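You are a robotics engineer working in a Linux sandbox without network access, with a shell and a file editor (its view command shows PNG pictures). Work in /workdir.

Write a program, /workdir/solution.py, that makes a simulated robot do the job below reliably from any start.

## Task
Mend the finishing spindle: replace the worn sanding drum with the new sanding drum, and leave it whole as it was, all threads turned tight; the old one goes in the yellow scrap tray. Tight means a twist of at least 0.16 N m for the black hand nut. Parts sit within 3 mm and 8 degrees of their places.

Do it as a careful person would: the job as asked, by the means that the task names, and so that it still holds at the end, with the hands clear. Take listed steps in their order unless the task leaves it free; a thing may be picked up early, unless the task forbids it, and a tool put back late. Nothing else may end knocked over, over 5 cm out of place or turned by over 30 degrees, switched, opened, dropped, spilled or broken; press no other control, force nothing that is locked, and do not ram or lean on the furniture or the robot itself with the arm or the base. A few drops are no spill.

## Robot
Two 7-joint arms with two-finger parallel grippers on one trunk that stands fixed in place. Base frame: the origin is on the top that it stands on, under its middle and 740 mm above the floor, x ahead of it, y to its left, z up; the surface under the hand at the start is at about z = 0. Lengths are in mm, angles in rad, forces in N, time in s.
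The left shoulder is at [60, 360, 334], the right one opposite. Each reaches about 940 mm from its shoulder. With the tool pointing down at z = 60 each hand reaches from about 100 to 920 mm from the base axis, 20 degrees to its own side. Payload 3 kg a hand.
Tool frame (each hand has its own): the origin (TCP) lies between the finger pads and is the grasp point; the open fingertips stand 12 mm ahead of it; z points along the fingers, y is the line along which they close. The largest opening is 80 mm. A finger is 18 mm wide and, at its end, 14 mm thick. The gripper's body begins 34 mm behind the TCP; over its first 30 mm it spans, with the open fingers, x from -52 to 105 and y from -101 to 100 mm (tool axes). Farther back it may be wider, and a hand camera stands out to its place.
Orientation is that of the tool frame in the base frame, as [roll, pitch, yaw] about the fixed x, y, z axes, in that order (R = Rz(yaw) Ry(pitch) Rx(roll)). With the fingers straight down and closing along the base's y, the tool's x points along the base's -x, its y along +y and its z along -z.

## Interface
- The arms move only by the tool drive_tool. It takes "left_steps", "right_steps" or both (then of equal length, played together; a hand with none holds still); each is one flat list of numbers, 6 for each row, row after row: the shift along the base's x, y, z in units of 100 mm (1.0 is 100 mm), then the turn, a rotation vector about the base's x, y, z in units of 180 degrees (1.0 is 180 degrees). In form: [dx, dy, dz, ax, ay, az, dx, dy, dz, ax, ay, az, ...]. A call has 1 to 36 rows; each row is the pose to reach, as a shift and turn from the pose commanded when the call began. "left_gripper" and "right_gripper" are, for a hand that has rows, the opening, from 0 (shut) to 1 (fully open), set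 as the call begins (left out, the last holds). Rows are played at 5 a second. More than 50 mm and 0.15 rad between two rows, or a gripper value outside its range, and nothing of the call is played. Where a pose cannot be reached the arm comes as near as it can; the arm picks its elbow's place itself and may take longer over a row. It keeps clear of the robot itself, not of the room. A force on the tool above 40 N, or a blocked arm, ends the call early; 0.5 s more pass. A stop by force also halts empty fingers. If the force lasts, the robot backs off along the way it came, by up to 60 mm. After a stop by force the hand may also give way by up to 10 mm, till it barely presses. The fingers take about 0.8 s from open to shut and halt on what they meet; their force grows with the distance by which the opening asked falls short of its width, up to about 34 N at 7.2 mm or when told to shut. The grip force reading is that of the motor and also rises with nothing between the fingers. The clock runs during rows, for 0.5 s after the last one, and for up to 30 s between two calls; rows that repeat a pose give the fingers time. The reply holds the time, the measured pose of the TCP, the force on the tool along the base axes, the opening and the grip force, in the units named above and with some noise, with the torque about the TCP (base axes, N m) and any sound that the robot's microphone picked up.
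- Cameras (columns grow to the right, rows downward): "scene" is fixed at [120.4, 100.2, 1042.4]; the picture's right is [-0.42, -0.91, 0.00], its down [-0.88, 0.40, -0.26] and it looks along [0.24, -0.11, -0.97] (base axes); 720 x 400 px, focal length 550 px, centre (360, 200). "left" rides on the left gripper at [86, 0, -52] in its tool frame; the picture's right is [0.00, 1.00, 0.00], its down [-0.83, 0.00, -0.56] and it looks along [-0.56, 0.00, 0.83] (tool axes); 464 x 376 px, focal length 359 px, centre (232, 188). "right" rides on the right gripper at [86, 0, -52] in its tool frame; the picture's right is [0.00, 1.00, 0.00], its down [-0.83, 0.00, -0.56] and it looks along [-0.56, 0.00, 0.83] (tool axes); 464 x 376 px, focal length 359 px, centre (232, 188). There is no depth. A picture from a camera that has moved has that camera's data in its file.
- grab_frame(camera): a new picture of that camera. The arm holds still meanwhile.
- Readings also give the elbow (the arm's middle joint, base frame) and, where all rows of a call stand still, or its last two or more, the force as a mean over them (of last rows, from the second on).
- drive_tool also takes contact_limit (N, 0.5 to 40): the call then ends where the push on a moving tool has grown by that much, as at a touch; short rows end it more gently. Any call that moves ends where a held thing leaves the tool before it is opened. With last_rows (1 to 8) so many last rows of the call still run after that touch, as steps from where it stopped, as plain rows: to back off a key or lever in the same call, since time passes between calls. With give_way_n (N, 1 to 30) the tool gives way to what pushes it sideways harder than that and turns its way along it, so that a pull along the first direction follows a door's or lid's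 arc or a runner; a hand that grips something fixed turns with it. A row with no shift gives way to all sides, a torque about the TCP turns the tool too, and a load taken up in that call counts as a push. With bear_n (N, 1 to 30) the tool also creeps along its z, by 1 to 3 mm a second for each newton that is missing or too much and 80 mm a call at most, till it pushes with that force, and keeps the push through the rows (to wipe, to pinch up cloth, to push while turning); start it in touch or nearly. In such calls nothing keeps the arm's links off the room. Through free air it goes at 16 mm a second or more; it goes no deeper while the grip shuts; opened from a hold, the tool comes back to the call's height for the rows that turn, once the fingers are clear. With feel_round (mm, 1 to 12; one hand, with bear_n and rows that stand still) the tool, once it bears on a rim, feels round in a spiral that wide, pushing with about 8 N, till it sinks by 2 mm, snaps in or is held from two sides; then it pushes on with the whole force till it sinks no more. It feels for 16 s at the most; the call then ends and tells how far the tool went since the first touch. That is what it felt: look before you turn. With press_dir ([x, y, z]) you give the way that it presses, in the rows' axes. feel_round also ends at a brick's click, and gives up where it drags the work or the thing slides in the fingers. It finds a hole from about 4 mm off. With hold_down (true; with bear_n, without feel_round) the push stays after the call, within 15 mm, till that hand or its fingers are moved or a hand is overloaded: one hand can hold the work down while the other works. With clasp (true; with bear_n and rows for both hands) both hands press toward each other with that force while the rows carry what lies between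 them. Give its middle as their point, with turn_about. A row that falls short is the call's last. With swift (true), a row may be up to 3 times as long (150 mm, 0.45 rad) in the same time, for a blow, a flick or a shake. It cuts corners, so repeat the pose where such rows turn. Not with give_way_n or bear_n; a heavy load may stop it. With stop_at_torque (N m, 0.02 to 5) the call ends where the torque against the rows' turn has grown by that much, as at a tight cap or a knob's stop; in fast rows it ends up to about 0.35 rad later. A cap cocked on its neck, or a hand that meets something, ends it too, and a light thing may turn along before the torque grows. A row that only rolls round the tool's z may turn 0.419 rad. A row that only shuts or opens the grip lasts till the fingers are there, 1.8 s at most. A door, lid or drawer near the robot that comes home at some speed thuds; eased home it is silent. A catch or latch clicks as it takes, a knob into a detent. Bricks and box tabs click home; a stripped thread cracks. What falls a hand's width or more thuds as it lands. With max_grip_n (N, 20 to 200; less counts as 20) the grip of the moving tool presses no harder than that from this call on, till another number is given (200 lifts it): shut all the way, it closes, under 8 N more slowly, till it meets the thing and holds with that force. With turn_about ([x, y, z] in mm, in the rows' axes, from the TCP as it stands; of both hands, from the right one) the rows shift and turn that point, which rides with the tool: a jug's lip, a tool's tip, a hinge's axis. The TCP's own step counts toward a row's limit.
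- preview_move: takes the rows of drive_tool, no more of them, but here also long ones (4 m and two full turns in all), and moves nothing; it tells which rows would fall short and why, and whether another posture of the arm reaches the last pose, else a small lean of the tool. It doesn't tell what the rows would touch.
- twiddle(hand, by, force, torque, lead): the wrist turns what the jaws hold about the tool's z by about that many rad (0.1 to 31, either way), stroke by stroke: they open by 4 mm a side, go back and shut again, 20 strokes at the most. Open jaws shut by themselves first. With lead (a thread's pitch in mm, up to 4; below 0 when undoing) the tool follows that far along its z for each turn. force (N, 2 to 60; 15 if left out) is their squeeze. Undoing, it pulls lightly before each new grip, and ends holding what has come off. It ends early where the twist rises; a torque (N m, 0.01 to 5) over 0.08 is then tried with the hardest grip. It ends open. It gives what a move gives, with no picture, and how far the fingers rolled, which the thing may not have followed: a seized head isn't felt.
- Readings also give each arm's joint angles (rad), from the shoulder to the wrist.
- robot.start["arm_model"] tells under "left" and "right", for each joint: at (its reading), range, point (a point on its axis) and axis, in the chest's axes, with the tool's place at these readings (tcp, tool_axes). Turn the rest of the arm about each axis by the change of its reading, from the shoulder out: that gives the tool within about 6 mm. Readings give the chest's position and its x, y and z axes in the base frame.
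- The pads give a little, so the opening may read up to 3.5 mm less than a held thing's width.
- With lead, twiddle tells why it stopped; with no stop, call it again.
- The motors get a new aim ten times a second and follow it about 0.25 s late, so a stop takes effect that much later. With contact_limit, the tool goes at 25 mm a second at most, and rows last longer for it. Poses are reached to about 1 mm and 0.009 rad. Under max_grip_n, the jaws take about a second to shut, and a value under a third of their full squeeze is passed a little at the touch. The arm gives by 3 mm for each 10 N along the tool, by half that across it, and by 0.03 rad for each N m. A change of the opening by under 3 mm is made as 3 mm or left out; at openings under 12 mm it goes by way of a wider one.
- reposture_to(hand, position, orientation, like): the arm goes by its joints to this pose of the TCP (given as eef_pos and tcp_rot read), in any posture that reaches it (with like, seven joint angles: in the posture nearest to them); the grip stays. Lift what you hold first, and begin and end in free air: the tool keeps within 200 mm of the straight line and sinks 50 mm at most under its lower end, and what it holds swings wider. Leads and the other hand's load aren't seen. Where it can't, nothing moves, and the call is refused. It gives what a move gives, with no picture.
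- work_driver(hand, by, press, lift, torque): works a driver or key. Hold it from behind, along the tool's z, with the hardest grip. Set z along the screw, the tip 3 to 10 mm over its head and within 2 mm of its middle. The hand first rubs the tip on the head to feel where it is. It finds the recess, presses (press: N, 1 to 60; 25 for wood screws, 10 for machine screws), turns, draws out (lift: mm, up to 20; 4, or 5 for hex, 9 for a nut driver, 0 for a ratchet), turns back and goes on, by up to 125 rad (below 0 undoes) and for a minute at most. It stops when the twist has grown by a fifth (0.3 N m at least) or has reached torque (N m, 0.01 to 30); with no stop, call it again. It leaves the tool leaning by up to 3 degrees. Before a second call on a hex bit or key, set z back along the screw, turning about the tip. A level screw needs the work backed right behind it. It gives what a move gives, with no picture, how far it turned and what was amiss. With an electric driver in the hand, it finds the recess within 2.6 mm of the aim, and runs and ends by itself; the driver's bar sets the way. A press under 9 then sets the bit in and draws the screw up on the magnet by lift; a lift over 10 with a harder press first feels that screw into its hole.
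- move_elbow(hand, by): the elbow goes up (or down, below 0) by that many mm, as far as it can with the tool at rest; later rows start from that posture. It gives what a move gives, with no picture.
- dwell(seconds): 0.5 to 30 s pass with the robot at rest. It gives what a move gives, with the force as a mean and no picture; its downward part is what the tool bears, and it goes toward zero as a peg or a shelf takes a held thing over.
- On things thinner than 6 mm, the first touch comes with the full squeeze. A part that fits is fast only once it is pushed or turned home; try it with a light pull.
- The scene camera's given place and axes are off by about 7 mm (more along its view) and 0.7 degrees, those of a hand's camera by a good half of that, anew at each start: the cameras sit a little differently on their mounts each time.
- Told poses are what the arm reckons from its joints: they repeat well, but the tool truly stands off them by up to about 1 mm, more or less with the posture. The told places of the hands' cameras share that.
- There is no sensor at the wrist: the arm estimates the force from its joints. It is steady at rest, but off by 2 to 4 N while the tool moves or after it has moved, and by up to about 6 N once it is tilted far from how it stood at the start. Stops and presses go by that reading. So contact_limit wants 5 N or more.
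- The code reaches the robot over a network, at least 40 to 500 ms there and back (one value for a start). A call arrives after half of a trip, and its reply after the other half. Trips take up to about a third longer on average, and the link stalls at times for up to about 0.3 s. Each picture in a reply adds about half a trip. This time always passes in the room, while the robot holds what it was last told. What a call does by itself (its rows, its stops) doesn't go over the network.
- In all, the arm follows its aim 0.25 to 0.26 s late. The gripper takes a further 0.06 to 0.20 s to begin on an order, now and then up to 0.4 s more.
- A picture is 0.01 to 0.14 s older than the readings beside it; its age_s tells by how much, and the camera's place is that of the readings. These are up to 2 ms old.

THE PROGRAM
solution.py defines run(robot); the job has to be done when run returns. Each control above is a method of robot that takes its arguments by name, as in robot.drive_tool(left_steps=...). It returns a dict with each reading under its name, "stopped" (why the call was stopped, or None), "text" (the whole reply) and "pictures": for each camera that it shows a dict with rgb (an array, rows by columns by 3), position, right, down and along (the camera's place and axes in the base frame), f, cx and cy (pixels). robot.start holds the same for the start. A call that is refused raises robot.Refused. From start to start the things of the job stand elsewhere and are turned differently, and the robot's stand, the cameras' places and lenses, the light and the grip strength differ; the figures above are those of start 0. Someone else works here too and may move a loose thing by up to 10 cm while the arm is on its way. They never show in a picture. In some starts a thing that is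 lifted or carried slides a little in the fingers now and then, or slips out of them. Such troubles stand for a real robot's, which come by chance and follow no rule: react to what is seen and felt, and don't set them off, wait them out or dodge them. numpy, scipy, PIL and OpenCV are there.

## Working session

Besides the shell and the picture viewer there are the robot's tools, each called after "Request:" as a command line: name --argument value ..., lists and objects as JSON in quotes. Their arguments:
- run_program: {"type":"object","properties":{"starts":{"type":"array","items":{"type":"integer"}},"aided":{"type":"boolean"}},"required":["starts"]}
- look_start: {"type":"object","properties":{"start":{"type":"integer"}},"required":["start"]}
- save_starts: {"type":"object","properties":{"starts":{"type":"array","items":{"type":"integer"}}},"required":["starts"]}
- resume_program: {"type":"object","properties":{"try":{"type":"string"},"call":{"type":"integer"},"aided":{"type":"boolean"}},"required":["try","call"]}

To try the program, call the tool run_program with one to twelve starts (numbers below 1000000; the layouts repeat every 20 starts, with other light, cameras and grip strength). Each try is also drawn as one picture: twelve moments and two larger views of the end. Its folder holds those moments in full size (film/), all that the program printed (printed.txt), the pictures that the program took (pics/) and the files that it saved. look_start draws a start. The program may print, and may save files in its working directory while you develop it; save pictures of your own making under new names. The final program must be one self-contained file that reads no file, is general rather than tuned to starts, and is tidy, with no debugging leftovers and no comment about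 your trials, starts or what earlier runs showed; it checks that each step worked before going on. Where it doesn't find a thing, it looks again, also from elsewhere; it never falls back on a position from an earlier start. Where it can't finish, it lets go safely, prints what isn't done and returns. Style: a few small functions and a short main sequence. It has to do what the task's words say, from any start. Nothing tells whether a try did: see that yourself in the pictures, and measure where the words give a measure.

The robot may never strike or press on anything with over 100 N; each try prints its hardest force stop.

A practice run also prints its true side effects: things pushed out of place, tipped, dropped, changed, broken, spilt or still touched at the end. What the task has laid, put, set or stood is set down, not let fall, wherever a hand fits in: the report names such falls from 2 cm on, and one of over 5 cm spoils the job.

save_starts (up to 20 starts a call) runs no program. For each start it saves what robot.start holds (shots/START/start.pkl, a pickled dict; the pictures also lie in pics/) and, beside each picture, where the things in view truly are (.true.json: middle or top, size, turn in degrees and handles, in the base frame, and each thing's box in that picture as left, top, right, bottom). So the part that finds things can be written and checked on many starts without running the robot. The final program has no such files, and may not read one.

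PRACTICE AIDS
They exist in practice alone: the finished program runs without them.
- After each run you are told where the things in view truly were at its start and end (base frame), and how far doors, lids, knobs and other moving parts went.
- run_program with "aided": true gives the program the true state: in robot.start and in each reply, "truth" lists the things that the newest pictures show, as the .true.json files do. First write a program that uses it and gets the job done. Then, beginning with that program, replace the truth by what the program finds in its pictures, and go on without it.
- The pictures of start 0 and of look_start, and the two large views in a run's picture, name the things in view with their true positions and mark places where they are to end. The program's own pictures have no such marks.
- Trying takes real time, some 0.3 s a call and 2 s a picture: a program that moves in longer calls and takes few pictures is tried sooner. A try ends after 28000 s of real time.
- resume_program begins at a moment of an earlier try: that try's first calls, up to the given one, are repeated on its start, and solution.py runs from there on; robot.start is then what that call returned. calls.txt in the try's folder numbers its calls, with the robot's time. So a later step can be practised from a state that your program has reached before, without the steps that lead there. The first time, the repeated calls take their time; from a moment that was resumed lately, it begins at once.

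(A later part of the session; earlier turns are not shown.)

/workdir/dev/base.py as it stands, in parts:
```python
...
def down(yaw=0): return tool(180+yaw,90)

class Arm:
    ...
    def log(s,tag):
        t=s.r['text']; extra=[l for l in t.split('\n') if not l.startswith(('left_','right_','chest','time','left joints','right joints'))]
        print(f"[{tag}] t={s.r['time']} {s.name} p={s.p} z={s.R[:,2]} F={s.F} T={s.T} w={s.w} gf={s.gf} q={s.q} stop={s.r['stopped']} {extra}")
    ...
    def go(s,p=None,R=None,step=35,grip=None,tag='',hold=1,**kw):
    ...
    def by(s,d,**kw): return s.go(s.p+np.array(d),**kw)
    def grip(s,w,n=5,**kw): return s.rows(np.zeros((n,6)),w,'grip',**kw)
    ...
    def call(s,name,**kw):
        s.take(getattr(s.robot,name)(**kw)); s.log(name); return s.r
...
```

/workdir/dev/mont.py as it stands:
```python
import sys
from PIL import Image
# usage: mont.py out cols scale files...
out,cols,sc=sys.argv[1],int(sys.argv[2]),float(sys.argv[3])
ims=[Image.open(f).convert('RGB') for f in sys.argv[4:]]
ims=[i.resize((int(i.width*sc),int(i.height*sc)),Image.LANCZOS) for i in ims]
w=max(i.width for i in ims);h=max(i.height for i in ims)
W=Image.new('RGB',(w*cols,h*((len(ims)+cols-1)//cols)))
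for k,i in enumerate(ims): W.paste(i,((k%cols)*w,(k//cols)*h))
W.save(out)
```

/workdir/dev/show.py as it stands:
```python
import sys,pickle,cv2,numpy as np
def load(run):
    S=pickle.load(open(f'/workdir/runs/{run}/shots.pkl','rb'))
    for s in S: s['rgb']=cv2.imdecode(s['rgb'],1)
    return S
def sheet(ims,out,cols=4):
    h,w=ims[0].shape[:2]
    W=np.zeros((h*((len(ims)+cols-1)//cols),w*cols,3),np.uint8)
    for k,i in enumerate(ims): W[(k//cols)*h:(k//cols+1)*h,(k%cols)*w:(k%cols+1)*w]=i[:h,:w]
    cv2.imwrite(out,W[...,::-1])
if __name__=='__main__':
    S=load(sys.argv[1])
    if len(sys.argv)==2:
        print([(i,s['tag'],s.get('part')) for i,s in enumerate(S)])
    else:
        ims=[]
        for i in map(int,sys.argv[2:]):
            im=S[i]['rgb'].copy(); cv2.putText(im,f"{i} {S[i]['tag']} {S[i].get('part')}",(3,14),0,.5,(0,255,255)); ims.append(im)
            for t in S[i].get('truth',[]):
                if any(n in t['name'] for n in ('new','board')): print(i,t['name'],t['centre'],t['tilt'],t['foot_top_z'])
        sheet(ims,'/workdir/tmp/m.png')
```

```bash
cd /workdir; ls; ls runs dev; cat dev/base.py; cat dev/a1.py; cat dev/e8.py
```

```text
dev
pics
runs
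shots
solution.py
start0
tmp
dev:
a1.py
base.py
e1.py
e2.py
e3.py
e4.py
e5.py
e6.py
e7.py
e8.py
kin.py
mk.sh
mont.py
show.py
t1.py
t2.py

runs:
002_start1
003_start0
004_start0
005_start0
006_start0
007_start0
008_start0
009_start0
010_start0
011_start0
012_start0
013_start0
014_start1
014_start14
014_start15
import numpy as np, pickle
from scipy.spatial.transform import Rotation as Rot
np.set_printoptions(precision=2,suppress=True,linewidth=200)

def tool(head,dip):
    h,a=np.radians([head,dip])
    z=np.array([np.cos(h)*np.cos(a),np.sin(h)*np.cos(a),-np.sin(a)])
    x=np.array([np.cos(h)*np.sin(a),np.sin(h)*np.sin(a),np.cos(a)])
    return np.c_[x,np.cross(z,x),z]
def down(yaw=0): return tool(180+yaw,90)

class Arm:
    def __init__(s,robot,name):
        s.robot,s.name=robot,name; s.take(robot.start)
    def take(s,r):
        s.r=r; n=s.name
        s.p=np.array(r[n+'_eef_pos'],float); s.R=Rot.from_euler('xyz',r[n+'_tcp_rot']).as_matrix()
        s.F=np.array(r[n+'_wrist_force']); s.T=np.array(r[n+'_torque']); s.w=r[n+'_grip_width']; s.gf=r[n+'_grip_force']; s.q=np.array(r[n+'_joint angles'])
        return r
    def log(s,tag):
        t=s.r['text']; extra=[l for l in t.split('\n') if not l.startswith(('left_','right_','chest','time','left joints','right joints'))]
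        print(f"[{tag}] t={s.r['time']} {s.name} p={s.p} z={s.R[:,2]} F={s.F} T={s.T} w={s.w} gf={s.gf} q={s.q} stop={s.r['stopped']} {extra}")
    def rows(s,rows,grip=None,tag='',**kw):
        if grip is not None: kw[s.name+'_gripper']=grip/80
        s.take(s.robot.drive_tool(**{s.name+'_steps':[float(v) for v in np.ravel(rows)]},**kw)); s.log(tag)
        return s.r
    def go(s,p=None,R=None,step=35,grip=None,tag='',hold=1,**kw):
        d=(s.p if p is None else np.array(p,float))-s.p
        R=s.R if R is None else R
        z0,z1=s.R[:,2],R[:,2]
        ax=np.cross(z0,z1); sw=ax/max(np.linalg.norm(ax),1e-9)*np.arctan2(np.linalg.norm(ax),z0@z1)
        M=(Rot.from_rotvec(sw).as_matrix()@s.R).T@R
        tw=np.arctan2(M[1,0],M[0,0])
        m=s.robot.start['arm_model'][s.name]; sg=np.sign(np.dot(m['axis'][6],m['tool_axes'][2]))
        if abs(tw)>1:
            tw=min((tw,tw-np.sign(tw)*2*np.pi),key=lambda t:abs(s.q[6]+sg*t+0.6))
        n=int(max(1,np.ceil(np.linalg.norm(d)/step),np.ceil(np.hypot(np.linalg.norm(sw),tw)/0.14)))
        rows=[]
        for i in range(n+hold):
            f=min(1,(i+1)/n)
            rows.append(np.r_[d*f/100,(Rot.from_rotvec(sw*f)*Rot.from_rotvec(z0*tw*f)).as_rotvec()/np.pi])
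        if len(rows)>36:
            p1=s.p+d; s.rows(rows[:30],grip,tag,**kw); return s.go(p1,R,step,grip,tag,hold,**kw)
        return s.rows(rows,grip,tag,**kw)
    def by(s,d,**kw): return s.go(s.p+np.array(d),**kw)
    def grip(s,w,n=5,**kw): return s.rows(np.zeros((n,6)),w,'grip',**kw)
    def snap(s,name,cam=None):
        cam=cam or s.name
        r=s.robot.grab_frame(camera=cam); r['pose']=(s.p,s.R,s.w)
        pickle.dump(r,open(name+'.pkl','wb'))
        return r['pictures'][cam]
    def repose(s,p,R,like=None):
        kw={} if like is None else {'like':list(like)}
        s.take(s.robot.reposture_to(hand=s.name,position=[float(v) for v in p],orientation=[float(v) for v in Rot.from_matrix(R).as_euler('xyz')],**kw)); s.log('repose')
    def call(s,name,**kw):
        s.take(getattr(s.robot,name)(**kw)); s.log(name); return s.r
def truth(r,names=('drum','nut','flange','wheel','spacer')):
    for t in r.get('truth',[]):
        if any(n in t['name'] for n in names): print('    T',{k:v for k,v in t.items() if k not in('box','size')})
import json
N={'nut':'black hand nut','flange':'steel flange','wheel':'polishing brush wheel','spacer':'brass spacer','worn':'worn sanding drum','new':'new sanding drum','tray':'yellow scrap tray'}
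H={'nut':20,'flange':8,'wheel':36,'spacer':14,'worn':34,'new':34}
W={'nut':38,'flange':40,'wheel':42,'spacer':28,'worn':55,'new':55}
TOP={'nut':19,'flange':13.5,'wheel':39,'spacer':14,'worn':30,'new':30}
SIDE={'spacer':16.5,'worn':28,'new':28}
SEAT={'nut':131,'flange':122,'wheel':86,'spacer':72,'worn':38,'new':38}
RS=tool(-100,38); BACK=np.array([np.cos(np.radians(80)),np.sin(np.radians(80)),0]); UP=np.array([0,0,1.])
SHOTS=[]
def run(robot):
    try: job(robot)
    finally:
        import cv2
        for s in SHOTS: s['rgb']=cv2.imencode('.png',s['rgb'])[1]
        pickle.dump(SHOTS,open('shots.pkl','wb'))
def job(robot):
    L,Rr=Arm(robot,'left'),Arm(robot,'right')
    def quiet(a):
        def log(tag):
            ex=[l for l in a.r['text'].split('\n') if not l.startswith(('left_','right_','chest','time','left joints','right joints','fingers rolled','strokes')) and 'changed by as much' not in l]
            if ex: print('   !',a.r['time'],a.name,tag,a.p,str(ex)[:200])
        a.log=log
    quiet(L);quiet(Rr)
    def see(a,tag,part=None):
        r=robot.grab_frame(camera=a.name); c=dict(r['pictures'][a.name]); c.update(tag=tag,part=part,arm=a.name,p=a.p,R=a.R,w=a.w,truth=r['truth']); SHOTS.append(c)
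        T={k:t for t in r['truth'] for k in N if N[k]==t['name']}
        if part:
            t=T.get(part)
            if tag not in('hover','gripped') or t is None: print(a.r['time'],tag,part,'w',a.w,'gf',a.gf,'rel',None if t is None else (np.array(t['centre'])-a.p,t['tilt'],t['centre']))
        return T
    def foot(t,k): return np.array(t['centre'])-UP*H[k]/2
    def move(a,p,R=None,**kw):
        a.go(p,R,**kw)
        if np.linalg.norm(a.p-p)>3 and not a.r['stopped']: print('   short',a.name,p,a.p,a.q)
        if np.linalg.norm(a.p-p)>15: raise SystemExit
    def exact(a,p,R):
        a.go(p,R)
        if np.linalg.norm(a.p-p)>.5:a.go(p,R)
    def travel(a,p,R,z=180,**kw):
        if np.linalg.norm((a.p-p)[:2])>60 or np.linalg.norm(Rot.from_matrix(R@a.R.T).as_rotvec())>.3:
            if a.p[2]<z-3: move(a,np.r_[a.p[:2],z])
            move(a,np.r_[p[:2],max(z,p[2])],R)
        move(a,p,R,**kw)
    def off(k,side): return UP*SIDE[k]+3*BACK if side else UP*TOP[k]
    def take(a,k,at,side,yaw=0,spindle=False):
        R=RS if side else down(yaw)
        for tr in range(3):
            g=at+off(k,side); op=min(80,W[k]+20)
            h=g+(BACK*55+UP*35 if spindle else BACK*20+UP*40) if side else g+UP*50
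            travel(a,h,R,grip=op); T=see(a,'hover',k)
            if k not in T:
                move(a,np.r_[a.p[:2],220]); T=see(a,'search',k)
                if k not in T: raise SystemExit
            f=foot(T[k],k)
            if np.linalg.norm(f-at)>12: print('MOVED',k,at,f); at=f; spindle=spindle and np.linalg.norm((f-S)[:2])<5; continue
            at=f; g=at+off(k,side)
            if side and spindle: move(a,g+BACK*45+UP*5,R)
            a.go(g,R,step=8,contact_limit=8)
            if a.r['stopped']: print('BLOCKED',a.p,g); 
            exact(a,g,R); a.grip(0,n=1,max_grip_n=30); see(a,'gripped',k)
            if abs(a.w-W[k])>4: print('MISSED'); a.grip(op); a.by(UP*50); continue
            if k=='nut' and spindle:
                for i in range(6):
                    if a.call('twiddle',hand=a.name,by=-20,force=20,torque=0.8,lead=-1.5)['stopped']: break
            a.go(np.r_[a.p[:2],(150 if spindle else at[2]+30)+off(k,side)[2]],step=10)
            T=see(a,'lifted',k)
            if abs(a.w-W[k])>4: 
                print('LOST'); a.grip(op); at=foot(T[k],k) if k in T else at; continue
            return
        raise SystemExit
    def put(a,k,at,side,yaw=0):
        R=RS if side else down(yaw)
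        g=at+off(k,side); travel(a,g+UP*12,R,z=max(a.p[2],100) if abs(a.p[1]-S[1])<60 or (a.p[1]-S[1])*(g[1]-S[1])>0 else 185); see(a,'before put',k)
        if abs(a.w-W[k])>4: print('LOST in carry'); raise SystemExit
        a.by(-UP*22,step=3,contact_limit=6); print('   touch at',(a.p-g))
        a.grip(min(80,W[k]+20),n=1); a.by(UP*45); see(a,'put',k)
    def thread(a,k,side):
        R=RS if side else down()
        g=S+UP*150+off(k,side); travel(a,g,R,z=g[2]); exact(a,g,R); T=see(a,'above',k)
        if abs(a.w-W[k])>4: print('LOST in carry'); raise SystemExit
        d=(np.array(T[k]['centre'])-S)*[1,1,0]
        if np.linalg.norm(d)>1.2: exact(a,a.p-d,R)
        z=(140 if k=='nut' else SEAT[k])+off(k,side)[2]
        a.go(np.r_[a.p[:2],z-8],step=5,contact_limit=7); print('   seat at',a.p[2]-z,a.F); see(a,'seated',k)
        if k=='nut':
            for i in range(6):
                if a.call('twiddle',hand=a.name,by=20,force=20,torque=0.3,lead=1.5)['stopped']: break
        a.grip(min(80,W[k]+20),n=1)
        if side: a.by(BACK*55+UP*10,step=15); a.by(UP*25)
        else: a.by(UP*50)
        see(a,'on',k)
    def away(a):
        s=1 if a is L else -1
        move(a,np.r_[a.p[:2],max(a.p[2],200)]); move(a,np.array([400,s*250+S[1],330]),down()); move(a,np.array([380,s*600,380]),down(s*20))
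    move(L,np.array([380,600,380]),down(20))
    move(Rr,np.array([380,50,380]),tool(180,62)); T=see(Rr,'survey')
    S=np.array(T['nut']['centre'])*[1,1,0]
    new=foot(T['new'],'new') if 'new' in T else [foot(t,'new') for t in robot.start['truth'] if t['name']==N['new']][0]
    tray=S+[55,-175,16]
    spot={'wheel':np.array([S[0]-114,np.clip(170,S[1],S[1]+222),12]),'flange':S+[-25,150,12],'nut':S+[-25,225,12],'spacer':S+[45,105,12],'worn':S+[45,180,12],'new':S+[45,180,12]}
    for y,z in ((0,260),(60,200),(-100,200)): move(Rr,S+UP*z,down(y)); see(Rr,'cal')
    for k in ('nut','flange','wheel'):
        take(Rr,k,S+UP*SEAT[k],0,spindle=True); put(Rr,k,spot[k],0)
    away(Rr)
    move(L,S+[30,150,330],down())
    for y,z in ((0,260),(60,200),(-100,200)): move(L,S+UP*z,down(y)); see(L,'cal')
    move(L,S+BACK*90+UP*190,RS); see(L,'cal')
    for k in ('spacer','worn'):
        take(L,k,S+UP*SEAT[k],1,spindle=True); L.by(BACK*70); put(L,k,spot[k],1)
    take(L,'worn',spot['worn'],0)
    travel(L,tray+UP*170,down(),z=185); T=see(L,'tray','tray'); tray=np.r_[T['tray']['centre'][:2],16]
    put(L,'worn',tray,0)
    take(L,'new',new,0,yaw=-70); put(L,'new',spot['new'],0)
    for k in ('new','spacer'):
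        take(L,k,spot[k],1); thread(L,k,1)
    away(L)
    move(Rr,S+[0,-100,330],down())
    for k in ('wheel','flange','nut'):
        take(Rr,k,spot[k],0); thread(Rr,k,0)
    away(Rr); print('DONE')
def run(robot):
    L=Arm(robot,'left')
    def see(tag):
        r=robot.grab_frame(camera='left'); print(tag,[(t['name'],t['centre'],t['tilt']) for t in r['truth'] if 'new' in t['name'] or 'board' in t['name']])
    L.log('start'); see('0')
    L.by([0,0,-22],step=3,contact_limit=6); see('touch')
    L.grip(75,n=1); see('open')
    L.by([0,0,45]); see('up')
```

Request:
resume_program --try "014_start15" --call 146 --aided true

```text
start 15: the program ran to its end; ended at 447 s after 7 calls; force stops 0; side effects: none; picture: runs/015_start15/film.png
truly, at the start (base frame, mm): new sanding drum middle [183.0, -25.0, 29.0], turned 53.0 degrees; polishing brush wheel middle [320.0, 160.0, 104.0], turned -90.0 degrees; steel flange middle [320.0, 160.0, 126.0], turned -90.0 degrees; black hand nut middle [320.0, 160.0, 141.0], turned -90.0 degrees; worn sanding drum middle [320.0, 160.0, 55.0], turned -90.0 degrees; scrap tray top [375.0, -15.0, 16.0], turned -90.0 degrees; spindle leaflet middle [584.0, 169.0, 133.0], turned -92.0 degrees; yellow scrap tray middle [375.0, -15.0, 25.0], turned -90.0 degrees; blue work t-shirt middle [432.0, 643.0, 44.0], its own corners (two of the hem, then the upper outer ends) [[338.0, 635.0, 4.0], [443.0, 661.0, 2.0], [351.0, 514.0, 12.0], [363.0, 702.0, 1.0]], the middle of its top edge [542.0, 611.0, 4.0], 12% lying open; orange buffing cloth middle [436.0, -269.0, 15.0], its own corners [[385.0, -249.0, 1.0], [322.0, -302.0, 12.0], [536.0, -237.0, 1.0], [494.0, -168.0, 1.0]], 30% lying open; spindle stand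 middle [320.0, 160.0, 77.0], turned -90.0 degrees
truly, at the end (base frame, mm): new sanding drum middle [366.0, 339.0, 29.0], turned 123.0 degrees; brass spacer middle [365.0, 264.0, 19.0], turned -89.0 degrees; polishing brush wheel middle [205.0, 171.0, 30.0], turned -90.0 degrees; steel flange middle [296.0, 310.0, 16.0], turned -90.0 degrees; black hand nut middle [295.0, 385.0, 22.0], turned 67.0 degrees; spindle stand middle [320.0, 160.0, 77.0], turned -90.0 degrees; spindle board middle [320.0, 160.0, 6.0], turned -90.0 degrees; spindle leaflet middle [584.0, 169.0, 133.0], turned -92.0 degrees; blue work t-shirt middle [432.0, 643.0, 44.0], its own corners (two of the hem, then the upper outer ends) [[338.0, 635.0, 4.0], [443.0, 661.0, 2.0], [351.0, 514.0, 12.0], [363.0, 702.0, 1.0]], the middle of its top edge [542.0, 611.0, 4.0], 12% lying open
[start] t=437.4 left p=[365.5 339.2  54.2] z=[-0.01  0.   -1.  ] F=[-0.5 -0.3 -1. ] T=[0.02 0.01 0.05] w=52.8 gf=28.0 q=[-0.66  0.14  0.53  2.94 -0.7   0.11  0.56] stop=None ['taken']
0 [('new sanding drum', [366.0, 339.0, 41.0], 1), ('spindle board', [320.0, 160.0, 6.0], 0)]
[] t=440.8 left p=[365.7 339.4  42.2] z=[-0. -0. -1.] F=[-1.1 -1.9  0.8] T=[ 0.1  -0.11  0.11] w=52.8 gf=28.3 q=[-0.52  0.2   0.35  2.9  -0.89  0.09  0.72] stop=stopped in row 6 (left hand): the force on the tool changed by as much as was asked; the commanded pose now lies on the row's line, as far along as the tool got ["stopped in row 6 (left hand): the force on the tool changed by as much as was asked; the commanded pose now lies on the row's line, as far along as the tool got"]
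touch [('new sanding drum', [366.0, 339.0, 29.0], 0), ('spindle board', [320.0, 160.0, 6.0], 0)]
[grip] t=443.0 left p=[365.7 339.4  42.2] z=[-0.01  0.   -1.  ] F=[-0.8 -1.6  0.5] T=[ 0.08 -0.1   0.1 ] w=74.5 gf=0.0 q=[-0.52  0.2   0.35  2.9  -0.9   0.09  0.72] stop=None []
open [('new sanding drum', [366.0, 339.0, 29.0], 0), ('spindle board', [320.0, 160.0, 6.0], 0)]
[] t=445.7 left p=[365.3 339.4  87.1] z=[-0.01  0.   -1.  ] F=[-1.9 -0.7  0.4] T=[ 0.3  -0.17 -0.01] w=74.5 gf=0.1 q=[-0.81 -0.1   1.    2.99  0.39  0.22 -0.2 ] stop=None []
up [('new sanding drum', [366.0, 339.0, 29.0], 0), ('spindle board', [320.0, 160.0, 6.0], 0)]
```

```bash
cd /workdir; cut -c1-220 runs/014_start15/printed.txt | tail -42; sed -n 140,175p runs/014_start15/calls.txt | cut -c1-200
```

```text
339.0 before put spacer w 26.6 gf 30.2 rel (array([-0.9, -3.7, -9.3]), 0, [365.0, 264.0, 31.0])
   touch at [-0.02 -0.05  0.  ]
345.1 put spacer w 47.6 gf 0.0 rel (array([ -0.3,  -3.7, -54.5]), 0, [365.0, 264.0, 19.0])
365.1 lifted worn w 51.4 gf 27.9 rel (array([ -0.4,  -3.2, -11.3]), 0, [320.0, 160.0, 166.0])
371.1 before put worn w 51.4 gf 27.1 rel (array([ -0.7,  -3.3, -11. ]), 1, [365.0, 339.0, 41.0])
   touch at [-0.42 -0.35  0.7 ]
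377.2 put worn w 74.5 gf 0.0 rel (array([ -1.1,  -2.8, -56.2]), 0, [364.0, 340.0, 29.0])
394.9 lifted worn w 52.5 gf 29.3 rel (array([  0. ,   0.4, -13. ]), 0, [364.0, 340.0, 59.0])
402.3 tray tray w 52.1 gf 28.5 rel (array([  -0.4,   -0.4, -160.9]), 0, [375.0, -15.0, 25.0])
405.0 before put worn w 52.1 gf 28.5 rel (array([  0.4,   0.3, -13.7]), 0, [375.0, -15.0, 44.0])
   touch at [-0.1  0.1  0.6]
410.9 put worn w 75.2 gf 0.2 rel (array([  0.5,   0.1, -58.1]), 0, [375.0, -15.0, 33.0])
428.1 lifted new w 52.8 gf 28.5 rel (array([  0.1,  -0.7, -13.1]), 0, [183.0, -26.0, 59.0])
436.8 before put new w 52.8 gf 28.2 rel (array([  0.5,  -0.2, -12.9]), 1, [366.0, 339.0, 41.0])
   touch at [ 0.7 -0.7 -0.1]
443.6 put new w 74.5 gf 0.1 rel (array([ -1.2,   0. , -69. ]), 3, [364.0, 339.0, 18.0])
BLOCKED [368.1 355.7  64.3] [364.52 341.95  29.  ]
   ! 455.4 left  [367.6 355.1  63.6] ['stops so far: 1, the hardest at 50 N', 'stopped in row 2 (left hand): the force on the tool passed its limit at 50 N (the readings are from after the stop); the commanded pose is no
   ! 456.7 left  [367.7 354.7  63.6] ['stops so far: 2, the hardest at 50 N', 'stopped in row 2 (left hand): the force on the tool passed its limit at 40 N (the readings are from after the stop); the commanded pose is no
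   ! 459.6 left grip [367.4 354.8  63.6] ['stops so far: 2, the hardest at 50 N']
MISSED
   ! 463.2 left grip [367.3 354.8  63.7] ['stops so far: 2, the hardest at 50 N']
   ! 464.8 left  [367.3 354.9 112.5] ['stops so far: 2, the hardest at 50 N']
   ! 466.4 left  [367.9 361.7  68.3] ['stops so far: 2, the hardest at 50 N']
   ! 468.8 left  [367.9 358.1  64.2] ['stops so far: 2, the hardest at 50 N']
BLOCKED [367.9 358.1  64.2] [365.52 340.95  30.  ]
   ! 470.2 left  [368.1 356.8  63.6] ['stops so far: 3, the hardest at 50 N', 'stopped in row 2 (left hand): the force on the tool passed its limit at 40 N (the readings are from after the stop); the commanded pose is no
   ! 471.6 left  [368.3 353.3  63.2] ['stops so far: 4, the hardest at 58 N', 'stopped in row 2 (left hand): the force on the tool passed its limit at 58 N (the readings are from after the stop); the commanded pose is no
   ! 474.5 left grip [368.7 353.5  63.3] ['stops so far: 4, the hardest at 58 N']
MISSED
   ! 478.2 left grip [368.5 353.5  63. ] ['stops so far: 4, the hardest at 58 N']
   ! 479.8 left  [368.2 353.2 112. ] ['stops so far: 4, the hardest at 58 N']
   ! 481.5 left  [368.7 361.1  69.5] ['stops so far: 4, the hardest at 58 N']
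   ! 483.9 left  [368.8 356.9  63.8] ['stops so far: 4, the hardest at 58 N']
BLOCKED [368.8 356.9  63.8] [365.52 339.95  30.  ]
   ! 485.3 left  [368.7 356.2  63.4] ['stops so far: 5, the hardest at 71 N', 'stopped in row 2 (left hand): the force on the tool passed its limit at 71 N (the readings are from after the stop); the commanded pose is no
   ! 486.6 left  [369.3 352.4  62.9] ['stops so far: 6, the hardest at 77 N', 'stopped in row 2 (left hand): the force on the tool passed its limit at 77 N (the readings are from after the stop); the commanded pose is no
   ! 489.7 left grip [369.2 352.5  63. ] ['stops so far: 6, the hardest at 77 N']
MISSED
   ! 493.5 left grip [369.  352.5  63.3] ['stops so far: 6, the hardest at 77 N']
   ! 495.1 left  [368.4 352.1 111.6] ['stops so far: 6, the hardest at 77 N']
GAVE UP
140 426.1 s grab_frame
141 428.1 s drive_tool
142 428.6 s grab_frame
143 430.7 s drive_tool
144 434.3 s drive_tool
145 436.8 s drive_tool
146 437.4 s grab_frame
147 440.0 s drive_tool
148 441.6 s drive_tool
149 443.6 s drive_tool
150 444.0 s grab_frame
151 446.0 s drive_tool
152 449.5 s drive_tool
153 451.2 s drive_tool
154 451.8 s grab_frame
155 454.1 s drive_tool
156 455.4 s drive_tool
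157 456.7 s drive_tool
158 459.6 s drive_tool
159 460.1 s grab_frame
160 463.2 s drive_tool
161 464.8 s drive_tool
162 466.4 s drive_tool
163 467.0 s grab_frame
164 468.8 s drive_tool
165 470.2 s drive_tool
166 471.6 s drive_tool
167 474.5 s drive_tool
168 474.9 s grab_frame
169 478.2 s drive_tool
170 479.8 s drive_tool
171 481.5 s drive_tool
172 482.0 s grab_frame
173 483.9 s drive_tool
174 485.3 s drive_tool
175 486.6 s drive_tool
```

```bash
cd /workdir; cat > dev/e9.py <<'EOF'
def run(robot):
    L=Arm(robot,'left')
    def see(tag):
        r=robot.grab_frame(camera='left'); print(tag,[(t['name'],t['centre'],t['tilt']) for t in r['truth'] if 'new' in t['name'] or 'board' in t['name']])
    L.log('start'); see('0')
    L.by([0,0,45]); see('up')
EOF
cat dev/base.py dev/e9.py > solution.py; python3 dev/show.py runs/014_start15 2>&1 | tail -3; ls runs/014_start15/pics | tail -30 | tr '\n' ' '
```

```text
    S=pickle.load(open(f'/workdir/runs/{run}/shots.pkl','rb'))
                  ~~~~^^^^^^^^^^^^^^^^^^^^^^^^^^^^^^^^^^^^^^^
FileNotFoundError: [Errno 2] No such file or directory: '/workdir/runs/runs/014_start15/shots.pkl'
140_left.json 140_left.png 145_left.json 145_left.png 147_left.json 147_left.png 151_left.json 151_left.png 156_left.json 156_left.png 160_left.json 160_left.png 162_left.json 162_left.png 166_left.json 166_left.png 171_left.json 171_left.png 175_left.json 175_left.png 180_left.json 180_left.png 185_left.json 185_left.png 190_left.json 190_left.png 194_left.json 194_left.png 200_left.json 200_left.png 
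```

Request:
resume_program --try "014_start15" --call 148 --aided true

```text
start 15: the program ran to its end; ended at 444 s after 3 calls; force stops 1, the hardest at 4498 N; side effects: spindle brush on the floor; spindle nut on the floor; spindle base was pushed out of place; spindle base was dropped, not set down; picture: runs/016_start15/film.png
truly, at the start (base frame, mm): new sanding drum middle [183.0, -25.0, 29.0], turned 53.0 degrees; polishing brush wheel middle [320.0, 160.0, 104.0], turned -90.0 degrees; steel flange middle [320.0, 160.0, 126.0], turned -90.0 degrees; black hand nut middle [320.0, 160.0, 141.0], turned -90.0 degrees; worn sanding drum middle [320.0, 160.0, 55.0], turned -90.0 degrees; scrap tray top [375.0, -15.0, 16.0], turned -90.0 degrees; spindle leaflet middle [584.0, 169.0, 133.0], turned -92.0 degrees; yellow scrap tray middle [375.0, -15.0, 25.0], turned -90.0 degrees; blue work t-shirt middle [432.0, 643.0, 44.0], its own corners (two of the hem, then the upper outer ends) [[338.0, 635.0, 4.0], [443.0, 661.0, 2.0], [351.0, 514.0, 12.0], [363.0, 702.0, 1.0]], the middle of its top edge [542.0, 611.0, 4.0], 12% lying open; orange buffing cloth middle [436.0, -269.0, 15.0], its own corners [[385.0, -249.0, 1.0], [322.0, -302.0, 12.0], [536.0, -237.0, 1.0], [494.0, -168.0, 1.0]], 30% lying open; spindle stand middle [320.0, 160.0, 77.0], turned -90.0 degrees
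truly, at the end (base frame, mm): brass spacer middle [308.0, 289.0, 34.0], turned 98.0 degrees; steel flange middle [183.0, 325.0, 4.0], turned 61.0 degrees; black hand nut middle [-262.0, 624.0, -439.0], turned -12.0 degrees; scrap tray top [128.0, 183.0, 38.0], turned 138.0 degrees; spindle stand middle [242.0, 218.0, 80.0], turned -119.0 degrees; spindle board middle [374.0, 93.0, 37.0], turned -94.0 degrees; spindle leaflet middle [595.0, 102.0, 133.0], turned -90.0 degrees; blue work t-shirt middle [432.0, 643.0, 44.0], its own corners (two of the hem, then the upper outer ends) [[338.0, 635.0, 4.0], [443.0, 661.0, 2.0], [351.0, 514.0, 12.0], [363.0, 702.0, 1.0]], the middle of its top edge [542.0, 611.0, 4.0], 12% lying open; yellow scrap tray middle [130.0, 183.0, 29.0], turned 138.0 degrees
[start] t=441.6 left p=[365.7 339.6  42. ] z=[-0.  0. -1.] F=[-1.  -0.3  1. ] T=[ 0.   -0.11  0.08] w=74.5 gf=0.1 q=[-0.52  0.2   0.35  2.9  -0.9   0.09  0.72] stop=None []
0 [('new sanding drum', [364.0, 340.0, 18.0], 0), ('spindle board', [320.0, 160.0, 6.0], 0)]
[] t=443.4 left p=[436.1 348.6 128.5] z=[ 0.31  0.02 -0.95] F=[ 0.7 -3.3  4.9] T=[0.38 0.28 0.06] w=74.5 gf=0.1 q=[-0.58 -0.05  0.43  2.92 -0.82 -0.07  0.6 ] stop=stopped in row 1 (left hand): the force on the tool passed its limit at 4498 N (the readings are from after the stop); the commanded pose is now the measured one ['the left wrist leant on something, up to 113 N', 'heard: thud, thud', 'stops so far: 1, the hardest at 4498 N', 'stopped in row 1 (left hand): the force on the tool passed its limit at 4498 N (the readings are from after the stop); the commanded pose is now the measured one']
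up [('new sanding drum', [420.0, 299.0, 17.0], 0), ('spindle board', [374.0, 93.0, 37.0], 12)]
```

```bash
cd /workdir; cat > dev/e9.py <<'EOF'
def run(robot):
    L=Arm(robot,'left')
    def see(tag):
        r=robot.grab_frame(camera='left'); print(tag,[(t['name'],t['centre'],t['tilt']) for t in r['truth'] if 'new' in t['name'] or 'board' in t['name']])
    L.log('start'); print([(t['name'],t['centre'],t['tilt']) for t in robot.start.get('truth',[]) if 'new' in t['name'] or 'board' in t['name']])
    L.grip(75,n=1); see('open'); see('open'); see('open')
    L.call('dwell',seconds=2); see('later')
EOF
cat dev/base.py dev/e9.py > solution.py; python3 dev/show.py 014_start15 2>&1 | tail -50 | cut -c1-100 | tail -5
```

```text
[(0, 'survey', None), (1, 'cal', None), (2, 'cal', None), (3, 'cal', None), (4, 'hover', 'nut'), (5,
```

Request:
resume_program --try "014_start15" --call 147 --aided true

```text
start 15: the program ran to its end; ended at 448 s after 6 calls; force stops 0; side effects: spindle base was pushed out of place; spindle brush is still touched; scrap tray is still touched; picture: runs/017_start15/film.png
truly, at the start (base frame, mm): new sanding drum middle [183.0, -25.0, 29.0], turned 53.0 degrees; polishing brush wheel middle [320.0, 160.0, 104.0], turned -90.0 degrees; steel flange middle [320.0, 160.0, 126.0], turned -90.0 degrees; black hand nut middle [320.0, 160.0, 141.0], turned -90.0 degrees; worn sanding drum middle [320.0, 160.0, 55.0], turned -90.0 degrees; scrap tray top [375.0, -15.0, 16.0], turned -90.0 degrees; spindle leaflet middle [584.0, 169.0, 133.0], turned -92.0 degrees; yellow scrap tray middle [375.0, -15.0, 25.0], turned -90.0 degrees; blue work t-shirt middle [432.0, 643.0, 44.0], its own corners (two of the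 hem, then the upper outer ends) [[338.0, 635.0, 4.0], [443.0, 661.0, 2.0], [351.0, 514.0, 12.0], [363.0, 702.0, 1.0]], the middle of its top edge [542.0, 611.0, 4.0], 12% lying open; orange buffing cloth middle [436.0, -269.0, 15.0], its own corners [[385.0, -249.0, 1.0], [322.0, -302.0, 12.0], [536.0, -237.0, 1.0], [494.0, -168.0, 1.0]], 30% lying open; spindle stand middle [320.0, 160.0, 77.0], turned -90.0 degrees
truly, at the end (base frame, mm): 
[start] t=440.0 left p=[365.8 339.7  42. ] z=[-0.  0. -1.] F=[-0.5 -0.5  1.1] T=[ 0.01 -0.13  0.07] w=52.8 gf=28.7 q=[-0.52  0.2   0.35  2.9  -0.89  0.09  0.72] stop=stopped in row 6 (left hand): the force on the tool changed by as much as was asked; the commanded pose now lies on the row's line, as far along as the tool got ["stopped in row 6 (left hand): the force on the tool changed by as much as was asked; the commanded pose now lies on the row's line, as far along as the tool got"]
[('new sanding drum', [366.0, 339.0, 29.0], 0), ('spindle board', [320.0, 160.0, 6.0], 0)]
[grip] t=441.6 left p=[365.7 339.6  42. ] z=[-0.  0. -1.] F=[-1.  -0.3  1. ] T=[ 0.   -0.11  0.08] w=74.5 gf=0.1 q=[-0.52  0.2   0.35  2.9  -0.9   0.09  0.72] stop=None []
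open [('new sanding drum', [364.0, 340.0, 18.0], 0), ('spindle board', [320.0, 160.0, 6.0], 0)]
open [('new sanding drum', [364.0, 340.0, 8.0], 0), ('spindle board', [320.0, 160.0, 9.0], 1)]
open []
[dwell] t=447.2 left p=[419.9 335.7 124.8] z=[ 0.31 -0.01 -0.95] F=[-1.2  0.   0.3] T=[ 0.08 -0.08 -0.02] w=74.5 gf=0.1 q=[-0.6  -0.06  0.46  2.96 -0.85 -0.11  0.53] stop=None []
later []
```

```bash
cd /workdir; ls runs/017_start15/pics runs/017_start15; python3 dev/mont.py tmp/m.png 3 1 $(ls runs/017_start15/pics/*left.png | tail -5)
```

```text
runs/017_start15:
calls.txt
film
film.png
pics
printed.txt
solution.py

runs/017_start15/pics:
171_left.json
171_left.png
172_left.json
172_left.png
173_left.json
173_left.png
175_left.json
175_left.png
```

View /workdir/tmp/m.png

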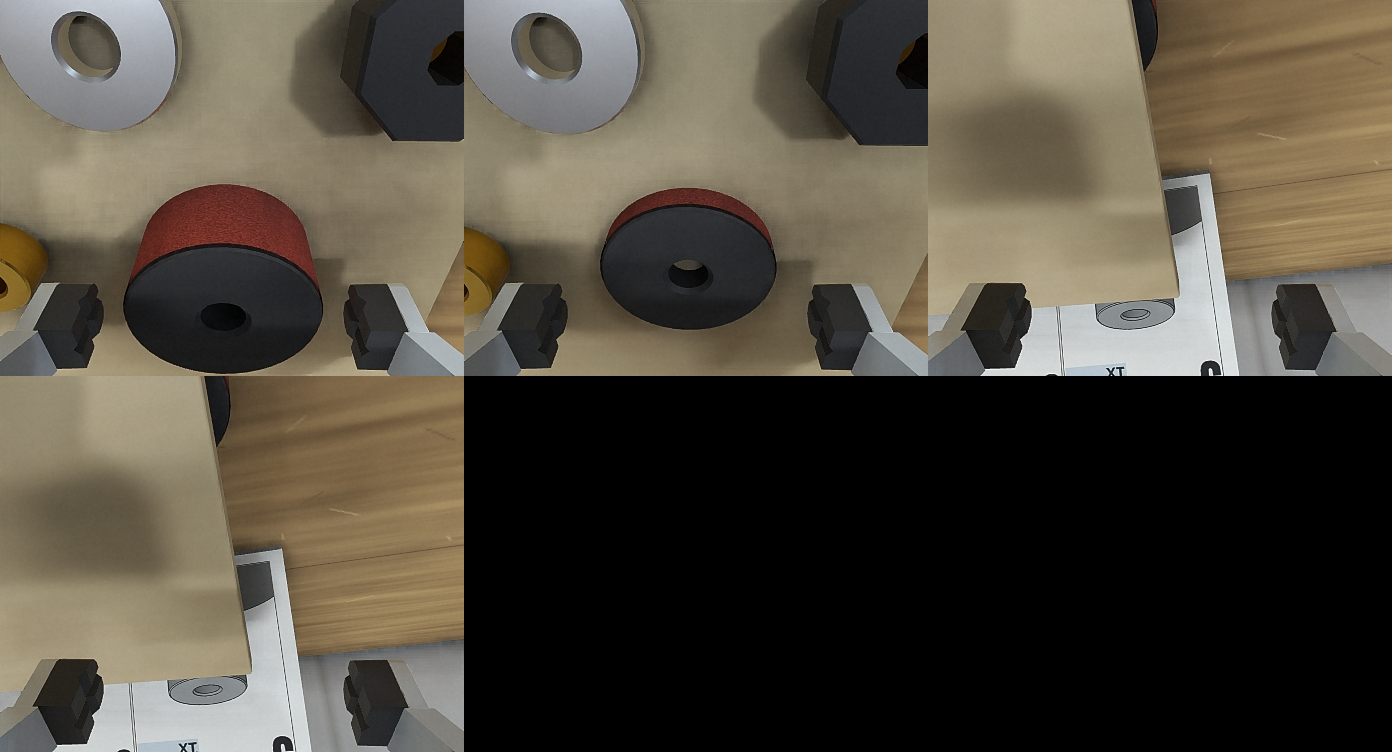

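```bash
cd /workdir; cat > dev/e9.py <<'EOF'
def run(robot):
    L=Arm(robot,'left'); L.log=lambda t:print(t,L.r['time'],L.p,L.F,L.w)
    def see(tag):
        r=robot.grab_frame(camera='left'); print(tag,[(t['name'],t['centre'],t['tilt']) for t in r['truth'] if 'new' in t['name'] or 'board' in t['name']])
    for i in range(6): see('held')
    L.call('dwell',seconds=1)
    L.grip(75,n=1); see('open'); see('open')
EOF
cat dev/base.py dev/e9.py > solution.py
```

```text
(no output)
```

Request:
resume_program --try "014_start15" --call 147 --aided true

```text
start 15: the program ran to its end; ended at 449 s after 10 calls; force stops 0; side effects: none; picture: runs/018_start15/film.png
truly, at the start (base frame, mm): new sanding drum middle [183.0, -25.0, 29.0], turned 53.0 degrees; polishing brush wheel middle [320.0, 160.0, 104.0], turned -90.0 degrees; steel flange middle [320.0, 160.0, 126.0], turned -90.0 degrees; black hand nut middle [320.0, 160.0, 141.0], turned -90.0 degrees; worn sanding drum middle [320.0, 160.0, 55.0], turned -90.0 degrees; scrap tray top [375.0, -15.0, 16.0], turned -90.0 degrees; spindle leaflet middle [584.0, 169.0, 133.0], turned -92.0 degrees; yellow scrap tray middle [375.0, -15.0, 25.0], turned -90.0 degrees; blue work t-shirt middle [432.0, 643.0, 44.0], its own corners (two of the hem, then the upper outer ends) [[338.0, 635.0, 4.0], [443.0, 661.0, 2.0], [351.0, 514.0, 12.0], [363.0, 702.0, 1.0]], the middle of its top edge [542.0, 611.0, 4.0], 12% lying open; orange buffing cloth middle [436.0, -269.0, 15.0], its own corners [[385.0, -249.0, 1.0], [322.0, -302.0, 12.0], [536.0, -237.0, 1.0], [494.0, -168.0, 1.0]], 30% lying open; spindle stand middle [320.0, 160.0, 77.0], turned -90.0 degrees
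truly, at the end (base frame, mm): new sanding drum middle [366.0, 339.0, 29.0], turned 123.0 degrees; brass spacer middle [365.0, 264.0, 19.0], turned -89.0 degrees; polishing brush wheel middle [205.0, 171.0, 30.0], turned -90.0 degrees; steel flange middle [296.0, 310.0, 16.0], turned -90.0 degrees; black hand nut middle [295.0, 385.0, 22.0], turned 67.0 degrees; spindle stand middle [320.0, 160.0, 77.0], turned -90.0 degrees; spindle board middle [320.0, 160.0, 6.0], turned -90.0 degrees; spindle leaflet middle [584.0, 169.0, 133.0], turned -92.0 degrees; blue work t-shirt middle [432.0, 643.0, 44.0], its own corners (two of the hem, then the upper outer ends) [[338.0, 635.0, 4.0], [443.0, 661.0, 2.0], [351.0, 514.0, 12.0], [363.0, 702.0, 1.0]], the middle of its top edge [542.0, 611.0, 4.0], 12% lying open
held [('new sanding drum', [366.0, 339.0, 29.0], 0), ('spindle board', [320.0, 160.0, 6.0], 0)]
held [('new sanding drum', [366.0, 339.0, 29.0], 0), ('spindle board', [320.0, 160.0, 6.0], 0)]
held [('new sanding drum', [366.0, 339.0, 29.0], 0), ('spindle board', [320.0, 160.0, 6.0], 0)]
held [('new sanding drum', [366.0, 339.0, 29.0], 0), ('spindle board', [320.0, 160.0, 6.0], 0)]
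held [('new sanding drum', [366.0, 339.0, 29.0], 0), ('spindle board', [320.0, 160.0, 6.0], 0)]
held [('new sanding drum', [366.0, 339.0, 29.0], 0), ('spindle board', [320.0, 160.0, 6.0], 0)]
dwell 446.4 [365.7 339.6  42. ] [-1.1 -0.4  0.6] 52.8
grip 447.9 [365.7 339.6  42. ] [-1.  -0.4  1. ] 74.5
open [('new sanding drum', [366.0, 339.0, 29.0], 0), ('spindle board', [320.0, 160.0, 6.0], 0)]
open [('new sanding drum', [366.0, 339.0, 29.0], 0), ('spindle board', [320.0, 160.0, 6.0], 0)]
```

```bash
cd /workdir; cat > dev/e9.py <<'EOF'
def run(robot):
    L=Arm(robot,'left'); L.log=lambda t:None
    def see(tag):
        r=robot.grab_frame(camera='left'); t=[(t['centre'],t['tilt']) for t in r['truth'] if 'new' in t['name']]; print(tag,L.r['time'],L.p,L.w,t); return t
    p=L.p.copy()
    for i in range(40):
        L.go(p+[0,0,12+(i%3)],down(0))
        L.by([0,0,-22],step=3,contact_limit=6)
        L.grip(75,n=1); t=see('open')
        if not t or abs(t[0][0][2]-29)>1: see('x'); see('x'); return
        L.go(np.r_[t[0][0][:2],42.5],down(0))
        L.grip(0,n=1,max_grip_n=30)
EOF
cat dev/base.py dev/e9.py > solution.py
```

```text
(no output)
```

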